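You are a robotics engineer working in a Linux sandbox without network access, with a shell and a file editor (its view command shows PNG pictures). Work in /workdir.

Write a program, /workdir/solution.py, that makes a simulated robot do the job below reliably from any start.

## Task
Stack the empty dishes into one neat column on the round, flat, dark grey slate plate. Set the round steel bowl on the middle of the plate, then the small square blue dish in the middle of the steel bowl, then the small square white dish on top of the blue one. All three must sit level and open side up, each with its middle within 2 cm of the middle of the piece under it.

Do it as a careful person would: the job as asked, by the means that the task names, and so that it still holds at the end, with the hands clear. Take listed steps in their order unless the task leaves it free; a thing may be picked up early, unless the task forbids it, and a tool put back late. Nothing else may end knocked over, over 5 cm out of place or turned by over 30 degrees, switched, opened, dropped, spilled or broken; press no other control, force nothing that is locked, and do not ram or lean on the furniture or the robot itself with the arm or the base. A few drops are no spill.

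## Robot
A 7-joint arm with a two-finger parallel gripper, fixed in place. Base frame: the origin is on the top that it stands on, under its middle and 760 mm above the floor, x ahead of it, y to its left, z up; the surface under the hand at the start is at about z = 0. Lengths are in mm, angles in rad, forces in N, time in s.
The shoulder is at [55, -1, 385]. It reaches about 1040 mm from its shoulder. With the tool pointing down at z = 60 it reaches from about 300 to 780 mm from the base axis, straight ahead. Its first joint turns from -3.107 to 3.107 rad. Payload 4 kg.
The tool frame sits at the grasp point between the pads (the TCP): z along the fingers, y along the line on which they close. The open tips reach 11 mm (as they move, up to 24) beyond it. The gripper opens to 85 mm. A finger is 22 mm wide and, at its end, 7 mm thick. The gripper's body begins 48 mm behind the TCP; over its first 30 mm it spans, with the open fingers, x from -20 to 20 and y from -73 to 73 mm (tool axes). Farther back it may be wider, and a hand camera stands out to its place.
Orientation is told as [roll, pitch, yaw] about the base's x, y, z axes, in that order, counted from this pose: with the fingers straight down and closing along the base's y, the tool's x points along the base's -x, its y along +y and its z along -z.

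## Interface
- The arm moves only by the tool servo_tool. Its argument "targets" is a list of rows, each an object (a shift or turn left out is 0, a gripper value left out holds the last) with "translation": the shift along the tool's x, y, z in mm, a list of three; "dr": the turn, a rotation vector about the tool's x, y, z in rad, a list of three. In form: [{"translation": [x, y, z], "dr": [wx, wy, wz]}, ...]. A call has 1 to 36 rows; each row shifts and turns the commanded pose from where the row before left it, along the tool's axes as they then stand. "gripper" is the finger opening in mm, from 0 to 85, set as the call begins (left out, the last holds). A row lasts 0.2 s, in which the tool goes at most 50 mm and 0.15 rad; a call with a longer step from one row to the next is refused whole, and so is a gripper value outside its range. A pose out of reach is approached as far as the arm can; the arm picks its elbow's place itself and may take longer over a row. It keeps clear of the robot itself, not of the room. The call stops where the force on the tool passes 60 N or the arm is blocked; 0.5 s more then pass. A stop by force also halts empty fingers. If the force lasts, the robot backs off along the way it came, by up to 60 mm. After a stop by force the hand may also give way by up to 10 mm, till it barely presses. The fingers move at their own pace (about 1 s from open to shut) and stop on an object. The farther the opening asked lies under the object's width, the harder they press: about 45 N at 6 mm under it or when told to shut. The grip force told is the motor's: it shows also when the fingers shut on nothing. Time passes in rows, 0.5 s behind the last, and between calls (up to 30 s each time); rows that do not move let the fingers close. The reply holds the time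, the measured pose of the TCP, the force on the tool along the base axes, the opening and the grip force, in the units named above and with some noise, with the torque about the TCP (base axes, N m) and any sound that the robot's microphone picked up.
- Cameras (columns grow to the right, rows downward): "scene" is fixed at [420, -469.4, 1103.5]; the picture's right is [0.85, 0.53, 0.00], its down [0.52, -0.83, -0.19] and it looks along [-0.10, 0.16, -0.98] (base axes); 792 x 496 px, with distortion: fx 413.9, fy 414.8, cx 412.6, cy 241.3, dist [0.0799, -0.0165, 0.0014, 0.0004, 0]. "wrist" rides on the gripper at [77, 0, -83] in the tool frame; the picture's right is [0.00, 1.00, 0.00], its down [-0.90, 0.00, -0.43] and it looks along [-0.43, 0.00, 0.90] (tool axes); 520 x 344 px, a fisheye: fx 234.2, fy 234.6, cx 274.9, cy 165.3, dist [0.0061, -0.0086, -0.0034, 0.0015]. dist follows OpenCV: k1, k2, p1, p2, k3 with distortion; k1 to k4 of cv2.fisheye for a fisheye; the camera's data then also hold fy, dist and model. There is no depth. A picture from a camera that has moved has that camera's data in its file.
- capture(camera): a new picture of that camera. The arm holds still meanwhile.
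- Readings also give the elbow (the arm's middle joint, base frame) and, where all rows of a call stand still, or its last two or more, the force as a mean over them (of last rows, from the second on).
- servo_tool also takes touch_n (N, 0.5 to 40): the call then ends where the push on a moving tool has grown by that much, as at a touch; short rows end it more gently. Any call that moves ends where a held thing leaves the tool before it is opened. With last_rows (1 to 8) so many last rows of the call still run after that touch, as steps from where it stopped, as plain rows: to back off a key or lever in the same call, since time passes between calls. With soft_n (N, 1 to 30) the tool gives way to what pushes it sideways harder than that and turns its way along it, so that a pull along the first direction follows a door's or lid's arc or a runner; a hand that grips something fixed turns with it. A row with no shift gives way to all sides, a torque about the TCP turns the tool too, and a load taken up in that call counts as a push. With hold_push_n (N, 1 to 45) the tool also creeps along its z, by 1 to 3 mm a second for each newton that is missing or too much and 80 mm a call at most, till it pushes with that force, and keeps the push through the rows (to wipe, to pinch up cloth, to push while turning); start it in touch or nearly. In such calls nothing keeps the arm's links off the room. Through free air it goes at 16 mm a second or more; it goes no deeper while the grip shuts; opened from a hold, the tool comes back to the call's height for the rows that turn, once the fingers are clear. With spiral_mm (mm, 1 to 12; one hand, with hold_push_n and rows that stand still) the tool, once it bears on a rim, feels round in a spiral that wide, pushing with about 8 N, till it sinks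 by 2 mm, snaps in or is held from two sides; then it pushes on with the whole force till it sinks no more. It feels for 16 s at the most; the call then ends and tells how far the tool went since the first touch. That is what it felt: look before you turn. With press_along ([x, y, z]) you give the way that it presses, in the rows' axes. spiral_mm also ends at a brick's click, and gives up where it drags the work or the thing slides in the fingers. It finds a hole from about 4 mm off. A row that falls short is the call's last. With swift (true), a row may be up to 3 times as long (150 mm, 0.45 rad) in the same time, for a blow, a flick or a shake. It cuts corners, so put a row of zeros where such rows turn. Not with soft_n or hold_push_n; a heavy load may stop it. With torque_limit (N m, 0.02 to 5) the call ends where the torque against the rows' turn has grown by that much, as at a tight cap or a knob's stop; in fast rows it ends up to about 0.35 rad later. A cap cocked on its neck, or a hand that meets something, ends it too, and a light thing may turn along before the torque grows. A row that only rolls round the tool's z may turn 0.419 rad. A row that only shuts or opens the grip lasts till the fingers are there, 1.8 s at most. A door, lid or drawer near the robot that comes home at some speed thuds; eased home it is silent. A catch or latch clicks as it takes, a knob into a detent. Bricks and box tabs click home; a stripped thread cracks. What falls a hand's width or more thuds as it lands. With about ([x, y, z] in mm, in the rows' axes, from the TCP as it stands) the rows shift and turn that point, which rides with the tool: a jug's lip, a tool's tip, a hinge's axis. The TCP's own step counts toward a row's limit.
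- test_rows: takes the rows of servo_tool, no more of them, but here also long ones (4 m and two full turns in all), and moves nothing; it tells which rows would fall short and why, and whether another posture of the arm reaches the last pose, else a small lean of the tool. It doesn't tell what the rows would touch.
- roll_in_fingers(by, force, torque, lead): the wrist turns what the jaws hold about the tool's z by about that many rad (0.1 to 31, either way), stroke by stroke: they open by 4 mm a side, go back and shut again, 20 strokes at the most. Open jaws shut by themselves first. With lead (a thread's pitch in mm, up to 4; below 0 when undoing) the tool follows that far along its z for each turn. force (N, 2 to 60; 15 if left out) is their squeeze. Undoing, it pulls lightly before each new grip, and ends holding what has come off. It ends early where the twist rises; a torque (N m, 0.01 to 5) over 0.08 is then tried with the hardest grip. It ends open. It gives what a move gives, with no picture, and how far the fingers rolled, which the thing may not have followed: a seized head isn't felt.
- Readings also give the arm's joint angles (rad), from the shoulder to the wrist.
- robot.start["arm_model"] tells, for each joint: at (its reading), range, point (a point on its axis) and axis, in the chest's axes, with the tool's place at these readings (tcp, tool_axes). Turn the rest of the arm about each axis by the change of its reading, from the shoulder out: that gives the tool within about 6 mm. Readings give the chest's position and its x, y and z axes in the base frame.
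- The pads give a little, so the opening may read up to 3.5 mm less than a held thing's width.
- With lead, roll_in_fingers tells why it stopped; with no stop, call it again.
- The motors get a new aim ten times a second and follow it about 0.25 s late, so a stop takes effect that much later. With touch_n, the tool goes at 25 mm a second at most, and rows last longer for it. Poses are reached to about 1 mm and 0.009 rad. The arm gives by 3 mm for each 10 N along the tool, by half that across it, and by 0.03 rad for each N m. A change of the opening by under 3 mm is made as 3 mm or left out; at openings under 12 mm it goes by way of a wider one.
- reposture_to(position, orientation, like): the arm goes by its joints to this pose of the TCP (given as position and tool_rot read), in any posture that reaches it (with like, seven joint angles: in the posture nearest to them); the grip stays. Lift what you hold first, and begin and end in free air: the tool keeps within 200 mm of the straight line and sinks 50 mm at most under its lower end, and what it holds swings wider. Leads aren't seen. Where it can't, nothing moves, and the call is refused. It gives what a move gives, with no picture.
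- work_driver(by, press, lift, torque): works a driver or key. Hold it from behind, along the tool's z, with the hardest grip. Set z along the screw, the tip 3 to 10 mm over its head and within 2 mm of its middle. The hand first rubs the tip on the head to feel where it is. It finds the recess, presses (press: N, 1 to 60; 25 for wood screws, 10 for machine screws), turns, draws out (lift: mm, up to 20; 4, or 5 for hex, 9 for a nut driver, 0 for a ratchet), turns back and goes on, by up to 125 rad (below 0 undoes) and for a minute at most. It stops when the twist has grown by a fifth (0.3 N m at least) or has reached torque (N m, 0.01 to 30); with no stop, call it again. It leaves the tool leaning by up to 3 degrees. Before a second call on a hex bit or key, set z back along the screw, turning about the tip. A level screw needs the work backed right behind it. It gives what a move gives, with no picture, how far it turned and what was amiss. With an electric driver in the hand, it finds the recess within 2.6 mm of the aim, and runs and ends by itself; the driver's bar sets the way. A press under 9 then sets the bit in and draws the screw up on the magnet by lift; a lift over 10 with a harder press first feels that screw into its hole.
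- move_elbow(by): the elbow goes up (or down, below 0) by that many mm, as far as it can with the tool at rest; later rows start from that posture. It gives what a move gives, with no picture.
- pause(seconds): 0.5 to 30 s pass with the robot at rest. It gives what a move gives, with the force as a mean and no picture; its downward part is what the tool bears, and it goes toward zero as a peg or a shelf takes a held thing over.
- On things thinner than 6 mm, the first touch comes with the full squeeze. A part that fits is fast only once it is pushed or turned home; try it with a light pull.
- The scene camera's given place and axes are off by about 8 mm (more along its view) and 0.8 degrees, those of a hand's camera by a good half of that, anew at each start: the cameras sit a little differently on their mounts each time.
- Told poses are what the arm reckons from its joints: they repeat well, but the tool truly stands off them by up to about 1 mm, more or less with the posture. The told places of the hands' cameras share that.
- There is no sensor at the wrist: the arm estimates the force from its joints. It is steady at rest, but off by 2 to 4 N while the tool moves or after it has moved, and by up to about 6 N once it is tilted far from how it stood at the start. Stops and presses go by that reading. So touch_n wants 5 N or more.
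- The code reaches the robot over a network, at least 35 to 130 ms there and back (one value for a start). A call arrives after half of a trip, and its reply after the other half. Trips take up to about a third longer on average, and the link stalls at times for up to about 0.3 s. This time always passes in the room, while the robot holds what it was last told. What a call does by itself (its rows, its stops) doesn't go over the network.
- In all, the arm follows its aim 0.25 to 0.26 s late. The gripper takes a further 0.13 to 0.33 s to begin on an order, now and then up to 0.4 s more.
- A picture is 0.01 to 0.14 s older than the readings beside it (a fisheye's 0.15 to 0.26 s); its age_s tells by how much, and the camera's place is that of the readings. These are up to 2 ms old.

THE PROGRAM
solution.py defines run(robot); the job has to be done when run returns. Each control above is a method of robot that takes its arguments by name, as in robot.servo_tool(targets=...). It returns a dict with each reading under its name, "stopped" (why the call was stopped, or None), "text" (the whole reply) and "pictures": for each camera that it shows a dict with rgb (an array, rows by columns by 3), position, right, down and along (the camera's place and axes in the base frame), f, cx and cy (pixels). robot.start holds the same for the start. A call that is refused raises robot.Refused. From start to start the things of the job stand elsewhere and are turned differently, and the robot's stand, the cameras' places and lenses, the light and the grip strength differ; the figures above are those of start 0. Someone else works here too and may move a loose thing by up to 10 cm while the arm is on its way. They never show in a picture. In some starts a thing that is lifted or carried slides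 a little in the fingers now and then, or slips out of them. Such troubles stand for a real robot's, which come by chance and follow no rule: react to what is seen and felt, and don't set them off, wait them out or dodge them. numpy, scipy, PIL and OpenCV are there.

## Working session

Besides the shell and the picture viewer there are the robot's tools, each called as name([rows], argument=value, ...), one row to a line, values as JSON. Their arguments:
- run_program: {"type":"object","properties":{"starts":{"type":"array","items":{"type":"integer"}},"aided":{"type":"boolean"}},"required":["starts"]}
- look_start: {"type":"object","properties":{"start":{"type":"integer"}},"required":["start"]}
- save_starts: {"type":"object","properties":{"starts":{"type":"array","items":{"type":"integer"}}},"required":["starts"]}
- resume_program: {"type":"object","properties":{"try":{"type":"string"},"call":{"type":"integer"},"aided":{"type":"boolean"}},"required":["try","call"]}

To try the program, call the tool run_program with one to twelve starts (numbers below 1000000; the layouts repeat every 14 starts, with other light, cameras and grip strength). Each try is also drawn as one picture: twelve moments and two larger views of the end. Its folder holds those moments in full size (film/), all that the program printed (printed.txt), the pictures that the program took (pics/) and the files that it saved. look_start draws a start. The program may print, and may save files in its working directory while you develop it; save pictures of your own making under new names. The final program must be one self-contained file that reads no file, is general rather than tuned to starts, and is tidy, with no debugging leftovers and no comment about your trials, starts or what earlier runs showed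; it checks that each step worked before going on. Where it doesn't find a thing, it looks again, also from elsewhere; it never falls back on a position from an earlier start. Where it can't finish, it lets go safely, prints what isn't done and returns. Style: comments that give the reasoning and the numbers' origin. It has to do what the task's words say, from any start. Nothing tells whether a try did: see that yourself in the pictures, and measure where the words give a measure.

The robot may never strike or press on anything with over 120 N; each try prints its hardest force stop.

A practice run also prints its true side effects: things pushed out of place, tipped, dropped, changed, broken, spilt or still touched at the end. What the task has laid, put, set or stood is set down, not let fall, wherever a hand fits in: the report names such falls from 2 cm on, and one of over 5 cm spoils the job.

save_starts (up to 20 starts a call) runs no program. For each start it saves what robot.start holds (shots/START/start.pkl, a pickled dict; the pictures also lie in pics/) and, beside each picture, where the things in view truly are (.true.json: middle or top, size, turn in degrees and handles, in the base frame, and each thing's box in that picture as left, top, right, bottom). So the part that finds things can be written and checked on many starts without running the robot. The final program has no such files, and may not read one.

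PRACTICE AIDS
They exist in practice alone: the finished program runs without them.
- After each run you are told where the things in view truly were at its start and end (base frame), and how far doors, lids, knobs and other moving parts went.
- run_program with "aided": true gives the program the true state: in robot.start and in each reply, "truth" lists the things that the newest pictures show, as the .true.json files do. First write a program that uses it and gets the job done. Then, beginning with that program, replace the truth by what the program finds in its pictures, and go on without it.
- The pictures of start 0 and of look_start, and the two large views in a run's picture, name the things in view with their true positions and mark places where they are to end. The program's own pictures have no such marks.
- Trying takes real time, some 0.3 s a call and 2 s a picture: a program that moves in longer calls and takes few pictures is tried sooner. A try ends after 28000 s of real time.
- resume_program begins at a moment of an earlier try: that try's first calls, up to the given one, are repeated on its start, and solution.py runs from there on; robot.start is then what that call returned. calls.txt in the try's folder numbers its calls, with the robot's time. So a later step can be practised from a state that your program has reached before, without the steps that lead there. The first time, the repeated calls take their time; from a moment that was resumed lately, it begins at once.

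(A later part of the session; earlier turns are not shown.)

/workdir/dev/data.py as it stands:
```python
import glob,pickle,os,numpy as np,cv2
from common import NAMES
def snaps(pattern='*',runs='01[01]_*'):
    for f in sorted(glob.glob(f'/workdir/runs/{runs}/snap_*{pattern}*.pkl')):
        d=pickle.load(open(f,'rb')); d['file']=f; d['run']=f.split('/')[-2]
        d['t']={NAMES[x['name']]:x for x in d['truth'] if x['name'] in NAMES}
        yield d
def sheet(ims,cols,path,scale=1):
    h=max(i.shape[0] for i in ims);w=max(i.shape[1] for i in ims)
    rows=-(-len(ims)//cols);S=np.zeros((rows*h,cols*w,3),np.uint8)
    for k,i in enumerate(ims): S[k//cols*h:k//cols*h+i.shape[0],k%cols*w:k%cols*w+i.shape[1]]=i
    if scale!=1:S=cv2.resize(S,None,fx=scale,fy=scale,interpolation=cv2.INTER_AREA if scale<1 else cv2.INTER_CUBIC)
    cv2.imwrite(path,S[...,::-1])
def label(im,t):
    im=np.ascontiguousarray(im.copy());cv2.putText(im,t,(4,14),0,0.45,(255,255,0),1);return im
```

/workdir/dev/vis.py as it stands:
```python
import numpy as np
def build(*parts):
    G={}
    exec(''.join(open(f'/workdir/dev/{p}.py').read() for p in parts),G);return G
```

```bash
cd /workdir/dev; cat p4_task.py
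```

```text
# ------------------------------------------------------------------- the job

LOOK_BACK = 110.0  # from this far behind a grasp the hand camera sees the whole thing
HOVER = 45.0  # this far over a grasp the fingertips clear even the bowl's rim
# Openings that leave 12 mm or more on both sides of a wall, and those that let
# go without touching the bowl's wall.
OPENING = {"bowl": 38.0, "blue": 28.0, "white": 28.0}
RELEASE = {"bowl": 30.0, "blue": 18.0, "white": 18.0}
OFF_MIDDLE = 10.0  # half of what the task allows; the rest is for errors of sight
TIPPED = np.radians(4)  # about the least tilt that pictures tell
SEEN = 0.22  # the support of true fits is 0.25 to 0.55; on the bare top it is 0.1
CLEARLY_SEEN = 0.36  # asked of things seen in passing
SURE = 0.85  # survey() rates things in plain view near 1.05, clutter up to 0.8
STEPS = 90  # six do the job; a trouble takes about three more
PATIENCE = 8  # troubles in a row, with nothing changed, before giving up


class Job:
    """Keeps track of the things, and moves one at a time until all are stacked."""

    def __init__(self, robot):
        self.robot, self.hand = robot, Driver(robot)
        self.arm = self.hand.arm
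        self.at = {}  # the best known pose of each thing
        self.home = {}  # where each last stood on the table: a free place for it
        self.doubted = set()  # things that may have fallen, tipped or gone
        self.dropped = set()  # things that fell, and have not been set down since
        self.held, self.hold = None, None  # the thing in hand and its pose in the tool frame
        self.correction = np.eye(4)  # the hand camera's true pose in its told frame
        self.palettes = {}
        self.random, self.troubles = np.random.default_rng(0), 0

    def others(self, *names):
        return [(name, pose) for name, pose in self.at.items() if name not in names]

    def seat(self, name):
        """Where a thing belongs: on the bowl's floor, or on top of the thing under it."""
        under = SHAPES[UNDER[name]]
        return self.at[UNDER[name]] @ shift(z=under.floor if UNDER[name] == "bowl" else under.height)

    def seated(self, name):
        if name in self.doubted | self.dropped or not {name, UNDER[name]} <= self.at.keys():
            return False
        pose, seat = self.at[name], self.seat(name)
        return (apart(pose, seat) < OFF_MIDDLE and abs(pose[2, 3] - seat[2, 3]) < 4
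                and tilt_of(pose) < TIPPED)

    def load_of(self, name):
        """The things that lie in or on a thing, from the bottom up."""
        return [other for other in UNDER if other != name and {name, other} <= self.at.keys()
                and apart(self.at[other], self.at[name]) < girth(name)
                and self.at[other][2, 3] > self.at[name][2, 3] + 3]

    # Looking

    def picture(self, camera="wrist"):
        lens = self.robot.capture(camera=camera)["pictures"][camera]
        if camera == "scene":
            return View(lens)
        return View(lens, self.correction, self.hand.pose, self.hand.gap)

    def look_down_on(self, name, height, heading):
        """Take a hand picture from over a thing; where reach is short, the hand leans out."""
        point = self.at[name][:3, 3] * [1, 1, 0]
        options = [(lean, turn) for lean in np.radians([0, 15, -15, 30, -30, 45]) for turn in (0, 0.4, -0.4)]
        poses = np.array([upright(point, self.arm.bearing(point[:2])) @ frame(rot([0, -lean, 0]), [0, 0, 0])
                          @ upright([0, 0, height], heading + turn) @ frame(rot([np.pi, 0, 0]), [0, 0, 0])
                          for lean, turn in options])
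        q, cost = self.arm.rate(poses, 85, self.others())
        cost += [(lean / 0.3) ** 2 + (turn / 0.5) ** 2 for lean, turn in options]
        if not np.isfinite(cost.min()):
            raise Trouble(f"no posture to look at the {name} from")
        self.hand.travel(q[np.argmin(cost)], 85, self.others())
        return self.picture()

    def scan(self, camera, view):
        """Note the things without a known place that a wide picture shows for sure.

        Returns the doubtful sightings. The plate comes first: it gives the
        colours by which the others are told.
        """
        doubtful = []
        for name in SHAPES:
            if name not in self.at and (name == "plate" or camera in self.palettes):
                pose, rating = survey(view, name, self.palettes.get(camera))
                if rating < SURE:
                    doubtful.append((rating, name, pose))
                    continue
                self.at[name] = pose
                if name == "plate" and camera == "scene":
                    self.palettes[camera] = palette_of(view, pose)
        return doubtful

    def search_room(self, name):
        """Look for a thing with both cameras while the arm turns from end to end.

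        Each step uncovers what the arm hid before. The hand stays near 480 mm,
        over the tallest things on the desk, and turns back short of the mast.
        """
        doubtful = self.scan("scene", self.picture("scene"))
        here = self.hand.q[0]
        for bearing in np.r_[np.arange(here, -2.9, -0.8), np.arange(-2.8, 1.3, 0.8)]:
            if name in self.at:
                return
            self.hand.travel(np.array([bearing, 0.15, 0, 1.45, 0, 1.3, 0]), 85, self.others())
            for camera in ("scene", "wrist"):
                doubtful += self.scan(camera, self.picture(camera))
        rating, _, pose = max([(0, name, None), *(d for d in doubtful if d[1] == name)], key=lambda d: d[0])
        if name not in self.at and rating < 0.7:
            raise Lost(f"the {name} is nowhere to be seen")
        self.at.setdefault(name, pose)

    def levelled(self, name, pose):
        """A pose set level on what is under it: the table, or the thing's seat."""
        on_seat = UNDER.get(name) in self.at and apart(pose, self.seat(name)) < 0.7 * SHAPES[name].half
        return upright([*pose[:2, 3], self.seat(name)[2, 3] * on_seat if on_seat else 0], yaw_of(pose))

    def spot(self, name, views, least=SEEN):
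        """Set a thing's pose from close pictures; tells whether they show it.

        It is sought within 170 mm of its last place, since it may have been moved
        by 100 mm and the scene camera may be off by 40. It counts as level
        unless a tilted pose fits clearly better.
        """
        last, blockers, palette = self.at[name], self.others(name), self.palettes.get("wrist")
        levels = {0.0, self.seat(name)[2, 3]} if UNDER.get(name) in self.at else {0.0}
        starts = [last] + [pose for level in levels for _, pose in search(views[0], name, last[:2, 3], 170, level)[:3]]
        # Until it is calibrated, the camera may be off by 10 mm along its view.
        spread = [4, 4, 0 if palette else 6, 0, 0, 0.06]
        fits = [locate(views, name, about(self.levelled(name, pose), spread), blockers) for pose in starts]
        fits = [(self.levelled(name, pose), support) for pose, support in fits]
        if name != "plate":
            tilted = [locate(views, name, about(last, [3, 3, 3, 0.08, 0.08, 0.05]), blockers, 3)]
            if name in self.doubted:
                tilted.append(locate(views, name, fallen(last[:2, 3]), blockers, 12, 4000))
            fits += [(pose, support - 0.04) for pose, support in tilted
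                     if tilt_of(pose) > TIPPED or abs(pose[2, 3] - self.levelled(name, pose)[2, 3]) > 5]
        best = least, None
        for pose, support in fits:
            # A thing is most likely still where it was. Colour tells the dishes
            # apart; it says little of the bowl, which from close by mirrors the hand.
            stayed = apart(pose, last) < 15 and name not in self.doubted
            if (name == "bowl" or name == "plate" and stayed
                    or all(suits(view, name, pose, palette, blockers) for view in views)):
                best = max(best, (support + 0.06 * stayed, pose), key=lambda b: b[0])
        pose = best[1]
        if pose is None:
            return False
        # Of the turns that look alike, keep that nearest to the last.
        turn = yaw_of(pose) - yaw_of(last)
        pose = pose @ upright([0, 0, 0], wrap(turn, np.pi / 2) * (name in SQUARE) - turn)
        if name == "bowl" and apart(pose, last) > 15:
            for other in self.load_of(name):
                self.at[other] = shift(*(pose - last)[:3, 3]) @ self.at[other]
        self.at[name] = pose
        self.doubted.discard(name)
        return True

    def must_spot(self, name, views):
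        if not self.spot(name, views):
            self.doubted.add(name)
            raise Trouble(f"the {name} is not where it was")

    def spot_neighbours(self, name, views):
        """Bring up to date the things that the hand has to keep clear of."""
        for other, pose in self.others(name):
            covered = other != "bowl" and self.load_of(other)
            if apart(pose, self.at[name]) < 200 and not covered and other not in self.doubted:
                self.spot(other, views, CLEARLY_SEEN)

    def find(self, name):
        """Look at a thing's last place from two sides, and then all over the room."""
        if name in self.at:
            side = np.copysign(0.7, self.hand.q[6])
            views = [self.look_down_on(name, 150, side), self.look_down_on(name, 170, -side)]
            if self.spot(name, views) or self.load_of(name):
                self.doubted.discard(name)
                self.spot_neighbours(name, views)
                return
            del self.at[name]
        self.doubted.discard(name)
        self.search_room(name)

    def calibrate(self):
        """Find how the hand camera truly sits, from three views of the plate.

        Turning the hand shows the camera's error across its view and changing the
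        height that along it. The spreads are the errors told for this camera.
        """
        views, side = [], np.copysign(1.2, self.hand.q[6])
        for height, heading in ((240, side), (130, 0.0), (170, -side)):
            views.append(self.look_down_on("plate", height, heading))
            self.must_spot("plate", views[-1:])
        spread, plate = np.array([3, 3, 6, 0.005, 0.005, 0.005, 10, 10]), self.at["plate"]

        def place(values):
            values = values * spread
            true = plate @ upright(np.c_[values[:, 6:], np.zeros(len(values))])
            return [view.told @ np.linalg.inv(view.told @ twist(values[:, :6])) @ true for view in views]

        sights = [(view, "plate", ()) for view in views]
        values = fit(sights, place, np.zeros(8), [8, 8, 6, 4, 3, 2, 1.5, 1.5, 1, 1, 1])[0]
        for view, pose in zip(views, place(values[None])):
            if locate([view], "plate", about(pose[0], 0))[1] < 0.33:
                raise Trouble("the views of the plate disagree")
        self.correction = twist((values * spread)[:6])
        self.at["plate"] = plate @ shift(*(values * spread)[6:])
        views[-1].pose = views[-1].told @ self.correction
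        self.palettes["wrist"] = palette_of(views[-1], self.at["plate"])
        self.scan("scene", self.picture("scene"))

    def check_hold(self):
        """Measure how the held thing sits: it may have slid or swung between the pads."""
        hand, name = self.hand, self.held
        if not hand.holding():
            raise Trouble(f"the {name} slipped out")
        view, pads = self.picture(), hand.pose @ shift(z=TIP - 4)
        place = about(hand.pose @ self.hold, [3, 0.7, 3, 0.025, 0.035, 0.015], pads)
        pose, support = locate([view], name, place, (), 3, 1500)
        if support < 0.6 * SEEN:
            raise Trouble(f"the {name} does not sit in the fingers as planned")
        self.at[name], self.hold = pose, np.linalg.inv(hand.pose) @ pose
        return view

    def check_stack(self):
        """Whether the finished stack is right, seen from two sides.

        The bowl is as wide as the plate, which shows only if it sticks out; the
        blue dish is judged by the white one's height and level.
        """
        side = np.copysign(0.7, self.hand.q[6])
        views = [self.look_down_on("bowl", 150, side), self.look_down_on("bowl", 190, -side)]
        self.must_spot("bowl", views)
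        self.must_spot("white", views)
        self.spot("plate", views, CLEARLY_SEEN)
        return all(map(self.seated, UNDER))

    # Planning

    def plan_carry(self, name, start, hold, q, goal):
        """Ways from start to goal as (cost, the thing's poses, its end pose), the best first.

        The thing may turn freely on the way, so that the arm stays at ease; but
        the white dish ends square on the blue one.
        """
        arm, shape, rest = self.arm, SHAPES[name], self.others(name)
        if name == "white":
            turns = wrap(yaw_of(goal) - yaw_of(start), np.pi / 2) + np.arange(-4, 5) * np.pi / 2
        else:
            turns = np.radians(np.arange(-360, 361, 15))
        swing = arm.bearing(goal[:2, 3]) - arm.bearing(start[:2, 3])
        turns = turns[np.abs(turns - swing) < 4]
        ends = upright(goal[:3, 3], yaw_of(start) + turns)
        rim = outline(shape.half, shape.corner, 16)[0]
        for least in (30, OVER_SLAB):
            places = carry_places(arm, name, start, goal, rest, least)
            level = np.stack([upright(places, yaw_of(start) + np.linspace(0, turn, len(places))) for turn in turns])
            paths = np.concatenate([line(start, level[:, 0], 4), level[:, 1:]], 1)
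            qs, miss = arm.track(np.concatenate([paths, line(paths[:, -1], ends, 3)], 1) @ np.linalg.inv(hold), q)
            on_way, body = qs[:, :-3].reshape(-1, 7), apply(paths, np.r_[rim, rim + [0, 0, shape.height]])
            room = np.minimum(arm.clearance(on_way, 5, rest), stand_distance(body).min(-1).ravel() + 5)
            cost = arm.strain(on_way, room).reshape(len(turns), -1).max(1)
            beside = [(other, pose) for other, pose in rest if other == "bowl" or other != UNDER[name]]
            cost += arm.strain(qs[:, -1], arm.clearance(qs[:, -1], RELEASE[name], beside))
            backed, short = arm.solve(ends @ np.linalg.inv(hold) @ shift(z=-LOOK_BACK), qs[:, -1], 10)
            cost += 0.5 * arm.strain(backed, np.full(len(turns), 100)) + 0.2 * short
            cost += 0.1 * (turns - swing) ** 2 + np.where(miss > 1.5, np.inf, 0)
            for i in np.argsort(cost)[:4]:
                if np.isfinite(cost[i]):
                    yield cost[i], paths[i], ends[i]

    def plan_pick(self, name, goal):
        """The pinch that suits both ends of the move best.

        Returns the posture to look from, and the tool's pose in the thing's
        frame over the wall and on it. After troubles, chance is mixed in so that
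        a failing choice is not made for ever.
        """
        arm, shape, pose, rest = self.arm, SHAPES[name], self.at[name], self.others(name)
        options = [(yaw, roll, side) for yaw in np.radians(np.arange(0, 360, 90 if name in SQUARE else 15))
                   for roll in np.radians(np.arange(-50, 51, 10)) for side in (1, -1)]
        grips = np.array([upright([0, 0, 0], yaw) @ pinch(shape, roll, side) for yaw, roll, side in options])
        q, cost = arm.rate(pose @ grips, OPENING[name], rest)
        looks, miss = arm.solve(pose @ grips @ shift(z=-LOOK_BACK), q, 10)
        cost += 0.5 * arm.strain(looks, arm.clearance(looks, OPENING[name], rest)) + np.where(miss > 1, np.inf, 0)
        cost += [(roll / (0.35 if name in SQUARE else 0.5)) ** 2 for _, roll, _ in options]
        cost += self.random.uniform(0, 0.3 * self.troubles, len(cost))
        lifted, best = lift_off(name, pose, rest)[-1], (np.inf, None)
        for i in np.argsort(cost)[:12]:
            if cost[i] + 0.8 < best[0]:
                start = arm.solve(lifted @ grips[i:i + 1], q[i:i + 1], 10)[0][0]
                carry = next(self.plan_carry(name, lifted, np.linalg.inv(grips[i]), start, goal), [np.inf])
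                best = min(best, (cost[i] + carry[0], i), key=lambda b: b[0])
        if best[1] is None:
            self.doubted.add(name)
            raise Trouble(f"no grip on the {name} is in reach")
        return looks[best[1]], grips[best[1]]

    # Handling

    def pick(self, name, goal):
        """Pinch a thing's wall, looking again up to the last 45 mm, and lift it a little."""
        hand = self.hand
        for _ in range(4):
            planned = self.at[name]
            look, grip = self.plan_pick(name, goal)
            hand.travel(look, OPENING[name], self.others())
            views, rest = [self.picture()], self.others(name)
            self.must_spot(name, views)
            self.spot_neighbours(name, views)
            if not all(close(pose, self.at[other]) for other, pose in [(name, planned), *rest]):
                continue
            hand.follow(self.at[name] @ up_wall(name, grip, HOVER), GENTLE)
            self.must_spot(name, [self.picture()])
            if close(planned, self.at[name]):
                break
        else:
            raise Trouble(f"the {name} does not stay in one place")
        pose = self.at[name]
        self.doubted.add(name)
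        hand.follow(pose @ up_wall(name, grip, HOVER), CREEP)
        if hand.feel(pose @ grip, 8) > 8:
            raise Trouble(f"the fingers met something on their way to the {name}")
        hand.grip(0)
        if not hand.holding():
            raise Trouble(f"the fingers shut without the {name}'s wall between them")
        self.held, self.hold = name, np.linalg.inv(hand.pose) @ pose
        lifts = lift_off(name, pose, self.others(name))
        if pose[2, 3] < 1 or name not in self.home:
            self.home[name] = upright(lifts[-1, :3, 3] * [1, 1, 0], yaw_of(pose))
        hand.follow(lifts @ np.linalg.inv(self.hold), SLOW)
        self.check_hold()

    def carry(self, goal):
        """Bring the held thing over goal; returns the pose in which it is to end there."""
        hand, to_tool = self.hand, np.linalg.inv(self.hold)
        for _, path, end in self.plan_carry(self.held, hand.pose @ self.hold, self.hold, hand.q, goal):
            if hand.can_follow(np.concatenate([path, [end]]) @ to_tool):
                hand.follow(path @ to_tool, GENTLE)
                return end
        raise Trouble(f"no way to carry the {self.held}")

    def carry_to_seat(self):
        """Carry the held thing over its seat, and see from there that the seat is as it was."""
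        name = self.held
        for _ in range(3):
            planned = self.seat(name)
            end = self.carry(planned)
            views = [self.check_hold()]
            for under in ("bowl", "blue") if name == "white" else (UNDER[name],):
                self.must_spot(under, views)
                if under != "plate" and not self.seated(under):
                    raise Trouble(f"the {under} is out of place")
            seat = self.seat(name)
            if close(planned, seat):
                return upright(seat[:3, 3], yaw_of(end) + wrap(yaw_of(seat) - yaw_of(planned)))
        raise Trouble(f"the {UNDER[name]} does not stay in one place")

    def set_down(self, end):
        """Lower the held thing to the pose end until it is felt to stand, and let go."""
        hand, name = self.hand, self.held
        height = (hand.pose @ self.hold)[2, 3] - end[2, 3]
        hand.follow(np.array([shift(z=height), shift(z=16)]) @ end @ np.linalg.inv(self.hold), SLOW)
        self.check_hold()
        tool = end @ np.linalg.inv(self.hold)
        hand.follow(shift(z=16) @ tool, CREEP)
        early = hand.feel(shift(z=-12) @ tool, 6, 16) - 12
        if not hand.holding():
            raise Trouble(f"the {name} slipped out")
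        if abs(early) > 10:
            raise Trouble(f"the {name} did not touch down where it should")
        self.let_go(end)
        self.must_spot(name, [self.picture()])

    def let_go(self, pose):
        hand, name = self.hand, self.held
        hand.grip(RELEASE[name])
        self.held, self.at[name] = None, pose
        self.doubted.discard(name)
        self.dropped.discard(name)
        rise = pose @ up_wall(name, np.linalg.inv(pose) @ hand.pose, 30)
        hand.follow(np.array([rise, hand.pose @ shift(z=-LOOK_BACK)]), GENTLE)

    def put_back(self):
        """Free the hand: set the held thing where it came from, or else straight down."""
        hand = self.hand
        try:
            self.set_down(self.carry(self.home[self.held]))
        except Trouble:
            if not (self.held and hand.holding()):
                raise
            if hand.feel(shift(z=-12 - (hand.pose @ self.hold)[2, 3]) @ hand.pose, 6) < 2:
                raise Trouble(f"there is nothing under the {self.held} to set it on")
            self.let_go(hand.pose @ self.hold)

    def recover(self):
        """After a trouble, note what fell, and back an empty hand out of the things."""
        hand = self.hand
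        if self.held and hand.holding():
            return
        if self.held:
            # The arm stops some 25 mm past the place where it lost the thing.
            lost = hand.pose @ self.hold
            self.at[self.held] = upright((lost[:3, 3] - 25 * hand.heading) * [1, 1, 0], yaw_of(lost))
            self.dropped.add(self.held)
            self.held, self.troubles = None, 0
        elif hand.pose[2, 3] < 100:
            hand.grip(min(hand.gap + 20, 85))
            hand.follow(hand.pose @ shift(z=-80), GENTLE)

    def step(self):
        """Do the next thing that the state of things calls for; tells whether the job is done."""
        if self.held:
            self.put_back()
            return False
        todo = [name for name in UNDER if not self.seated(name)]
        needed = ["plate", *todo[:1]] if "wrist" in self.palettes else ["plate"]
        # Doubts are cleared from the top down, since the upper thing hides the lower.
        unsure = [name for name in reversed(SHAPES) if name in self.doubted]
        unsure += [name for name in needed if name not in self.at]
        if unsure:
            self.find(unsure[0])
        elif "wrist" not in self.palettes:
            self.calibrate()
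        elif not todo:
            return self.check_stack()
        elif self.load_of(todo[0]):
            name = self.load_of(todo[0])[-1]
            self.pick(name, self.home[name])
            self.put_back()
        else:
            self.pick(todo[0], self.seat(todo[0]))
            self.set_down(self.carry_to_seat())
            # One slanted picture is not enough to have a thing taken up again.
            if self.seated(todo[0]):
                self.troubles = 0
            else:
                self.doubted.add(todo[0])
        return False

    def begin(self):
        """Note what the first picture shows, and raise the hand over the desk's clutter."""
        self.scan("scene", View(self.robot.start["pictures"]["scene"]))
        self.hand.follow(shift(z=max(300 - self.hand.pose[2, 3], 1)) @ self.hand.pose, BRISK)

    def run(self):
        action = self.begin
        for _ in range(STEPS):
            try:
                if action():
                    print("Done: bowl, blue dish and white dish are stacked on the plate.")
                    return
                action = self.step
            except (Trouble, self.robot.Refused) as trouble:
                print("Trouble:", trouble)
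                action, self.troubles = self.recover, self.troubles + 1
                if isinstance(trouble, Lost) or self.troubles > PATIENCE:
                    break
        try:
            self.recover()
            if self.held:
                self.put_back()
        except (Trouble, self.robot.Refused) as trouble:
            print("Trouble:", trouble)
        missing = [f"the {name} on the {UNDER[name]}" for name in UNDER if not self.seated(name)]
        print("Not done:", ", ".join(missing) or "the last look at the stack")


def run(robot):
    Job(robot).run()
```

```bash
cd /workdir/dev; cat p5_debug.py; cat show.py; ls /workdir/runs | tail -20; ls /workdir/runs/018_start207 | head -50
```

```text
# ======================= development wrapper (not part of the final program)
import pickle, time as _time
_N = {'steel parts dish': 'bowl', 'slate candle plate': 'plate', 'nozzle dish': 'blue', 'pin dish': 'white'}
FAKE_SLIPS = 0
QUIET = True


class Spy:
    def __init__(s, robot):
        s.r, s.start, s.Refused, s.truth, s.n, s.job = robot, robot.start, robot.Refused, {}, 0, None
        s.rng = np.random.default_rng(int(abs(robot.start['position'][0] * 1000 + robot.start['pictures']['scene']['position'][0] * 77)))
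        s.slips = {'blue': FAKE_SLIPS, 'white': FAKE_SLIPS, 'bowl': FAKE_SLIPS // 3}
        s.see(robot.start)

    def see(s, r):
        s.truth.update({_N[x['name']]: x for x in r.get('truth', []) if x['name'] in _N})

    def __getattr__(s, k):
        return getattr(s.r, k)

    def capture(s, camera):
        r = s.r.capture(camera=camera); s.see(r); s.n += 1; j = s.job
        import sys
        f = sys._getframe(2); tag = f.f_code.co_name + '-' + f.f_back.f_code.co_name
        pickle.dump(dict(pic=r['pictures'][camera], truth=r.get('truth', []), pose=j.hand.pose, gap=j.hand.gap, tag=tag, held=j.held, hold=j.hold,
                         at=dict(j.at), doubted=set(j.doubted), corr=j.correction, pal=dict(j.palettes)), open(f'snap_{s.n:03d}_{tag}.pkl', 'wb'))
        return r

    def servo_tool(s, targets, **kw):
        import sys
        j = s.job
        if j.held and s.slips[j.held] > 0 and sys._getframe(2).f_code.co_name == 'carry' and UNDER[j.held] in j.at:
            P = j.hand.pose; want = s.rng.uniform(15, 130); goal = j.seat(j.held)
            for k, row in enumerate(targets):
                P = P @ frame(rot(row['dr']), row['translation'])
                if apart(P @ j.hold, goal) < want:
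                    s.slips[j.held] -= 1
                    if k: s.r.servo_tool(targets=targets[:k])
                    part = s.rng.uniform(0, 1)
                    s.r.servo_tool(targets=[{a: [part * x for x in b] for a, b in row.items()}])
                    r = s.r.servo_tool(targets=[STILL] * 3, gripper=14)
                    print(f'  FAKE SLIP {j.held} at {want:.0f}')
                    r = dict(s.r.servo_tool(targets=[{'translation': (j.hand.pose[2, :3] * 25).tolist()}, STILL]))
                    r['stopped'] = 'fake: the held thing left the tool'; r['finger_gap'] = 0.0
                    return r
        r = s.r.servo_tool(targets=targets, **kw)
        open('log.txt', 'a').write(f"#{s.n} {sys._getframe(2).f_code.co_name} {len(targets)} {kw} | " + ' | '.join(l for l in r['text'].splitlines() if not l.startswith(('chest', 'elbow', 'joints allow', 'torque'))) + '\n')
        return r


def _err(job, name):
    x, P = job.robot.truth.get(name), job.at.get(name)
    if x is None or P is None:
        return 9 if P is None else 0, f'est {None if P is None else P[:3, 3]}'
    e = (P @ shift(z=SHAPES[name].height / 2))[:3, 3] - x['centre']
    dy = np.degrees(wrap(yaw_of(P) - np.radians(x['yaw']), np.pi / 2)) * (name in SQUARE)
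    dt = np.degrees(tilt_of(P)) - x['tilt']
    return max(np.linalg.norm(e) / 4, abs(dy) / 4, abs(dt) / 5), f"true {x['centre']} tilt {x['tilt']} err {e} yaw {dy:.0f} tilt {dt:.0f}"


def _wrap(method, after):
    old = getattr(Job, method)

    def new(self, *a, **k):
        out = old(self, *a, **k); after(self, out, *a); return out
    setattr(Job, method, new)


def _spot(job, ok, name, views, *_):
    bad, text = _err(job, name)
    if bad > 1 or not ok or not QUIET or len(views) > 1:
        print(f'  #{job.robot.n} spot', name, ok, len(views), text)


def _hold(job, view):
    bad, text = _err(job, job.held)
    if bad > 1 or not QUIET:
        print(f'  #{job.robot.n} hold', job.held, text)


_wrap('spot', _spot); _wrap('check_hold', _hold)
_wrap('search_room', lambda job, out, name: print('  searched room', name, _err(job, name)[1]))
_oldre = Driver.reposture
Driver.reposture = lambda s, q: (print('  reposture', s.q, q), _oldre(s, q))[1]


def run(robot):
    global print
    np.set_printoptions(precision=1, suppress=True, linewidth=160)
    spy = Spy(robot); spy.job = Job(spy); t = _time.process_time()
    import builtins; _print = builtins.print
    def print(*a):
        open('log.txt', 'a').write('>>' + ' '.join(map(str, a)) + '\n')
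        if not str(a[0]).startswith('  '): _print(*[str(x)[:150] for x in a])
    spy.job.run()
    print('END', [(k, v['centre'], v['tilt']) for k, v in spy.truth.items()], 'cpu %.0f' % (_time.process_time() - t))
import sys,glob,pickle,numpy as np,cv2
from vis import build
from data import sheet,label
from common import NAMES
G=build('p0_head','p1_vision','p2_plan','p3_drive','p4_task'); globals().update({k:v for k,v in G.items() if k[0]!='_'})
def load(run,n):
    f=glob.glob(f'/workdir/runs/{run}/snap_{n:03d}_*.pkl')[0]; d=pickle.load(open(f,'rb')); d['file']=f
    d['t']={NAMES[x['name']]:x for x in d['truth'] if x['name'] in NAMES}
    d['view']=View(d['pic'],d['corr'],d['pose'],d['gap']) if d['pic']['model']=='fisheye' else View(d['pic'])
    return d
def true_pose(x,name):
    return upright(np.array(x['centre'])-[0,0,SHAPES[name].height/2],np.radians(x['yaw']))
def draw(d,at=None,s=2):
    v=d['view']; at=d['at'] if at is None else at
    im=cv2.resize(d['pic']['rgb'],None,fx=s,fy=s,interpolation=cv2.INTER_CUBIC)
    for name,P in at.items():
        uv,n,sh=v.trace(name,P[None],[(k,p) for k,p in at.items() if k!=name],64)
        for u in uv[0][sh[0]]: cv2.circle(im,(int(u.real*s+s/2),int(u.imag*s+s/2)),1,{'plate':(255,0,255),'bowl':(255,0,0),'blue':(0,255,255),'white':(0,255,0)}[name],-1)
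    return label(im,d['file'].split('runs/')[1])
if __name__=='__main__':
    ims=[]
    for a in sys.argv[1:]:
        run,ns=a.split(':')
        for n in ns.split(','):
            d=load(run,int(n)); at=dict(d['at'])
            if d['held']: at[d['held']]=d['pose']@d['hold']
            ims.append(draw(d,at))
    sheet(ims,2 if len(ims)<=4 else 3,'/tmp/s.png',1 if len(ims)<=2 else 0.75 if len(ims)<=4 else 0.6)
013_start1
013_start12
013_start35
013_start77
014_start12
015_start12
016_start10
016_start13
016_start20
017_start100
017_start101
017_start102
018_start201
018_start202
018_start204
018_start205
018_start206
018_start207
018_start209
018_start210
calls.txt
film
film.png
log.txt
pics
printed.txt
snap_001_look_down_on-calibrate.pkl
snap_002_look_down_on-calibrate.pkl
snap_003_look_down_on-calibrate.pkl
snap_004_calibrate-step.pkl
snap_005_pick-step.pkl
snap_006_pick-step.pkl
snap_007_pick-step.pkl
snap_008_pick-step.pkl
snap_009_pick-step.pkl
snap_010_pick-step.pkl
snap_011_pick-step.pkl
snap_012_pick-step.pkl
snap_013_check_hold-new.pkl
snap_014_check_hold-new.pkl
snap_015_check_hold-new.pkl
snap_016_set_down-put_back.pkl
snap_017_look_down_on-find.pkl
snap_018_look_down_on-find.pkl
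snap_019_pick-step.pkl
snap_020_pick-step.pkl
snap_021_check_hold-new.pkl
snap_022_check_hold-new.pkl
snap_023_check_hold-new.pkl
snap_024_set_down-put_back.pkl
snap_025_look_down_on-find.pkl
snap_026_look_down_on-find.pkl
snap_027_pick-step.pkl
snap_028_pick-step.pkl
snap_029_check_hold-new.pkl
snap_030_check_hold-new.pkl
snap_031_check_hold-new.pkl
snap_032_set_down-put_back.pkl
snap_033_look_down_on-find.pkl
snap_034_look_down_on-find.pkl
snap_035_pick-step.pkl
snap_036_pick-step.pkl
snap_037_pick-step.pkl
snap_038_pick-step.pkl
snap_039_check_hold-new.pkl
snap_040_pick-step.pkl
snap_041_pick-step.pkl
snap_042_check_hold-new.pkl
snap_043_check_hold-new.pkl
snap_044_check_hold-new.pkl
```

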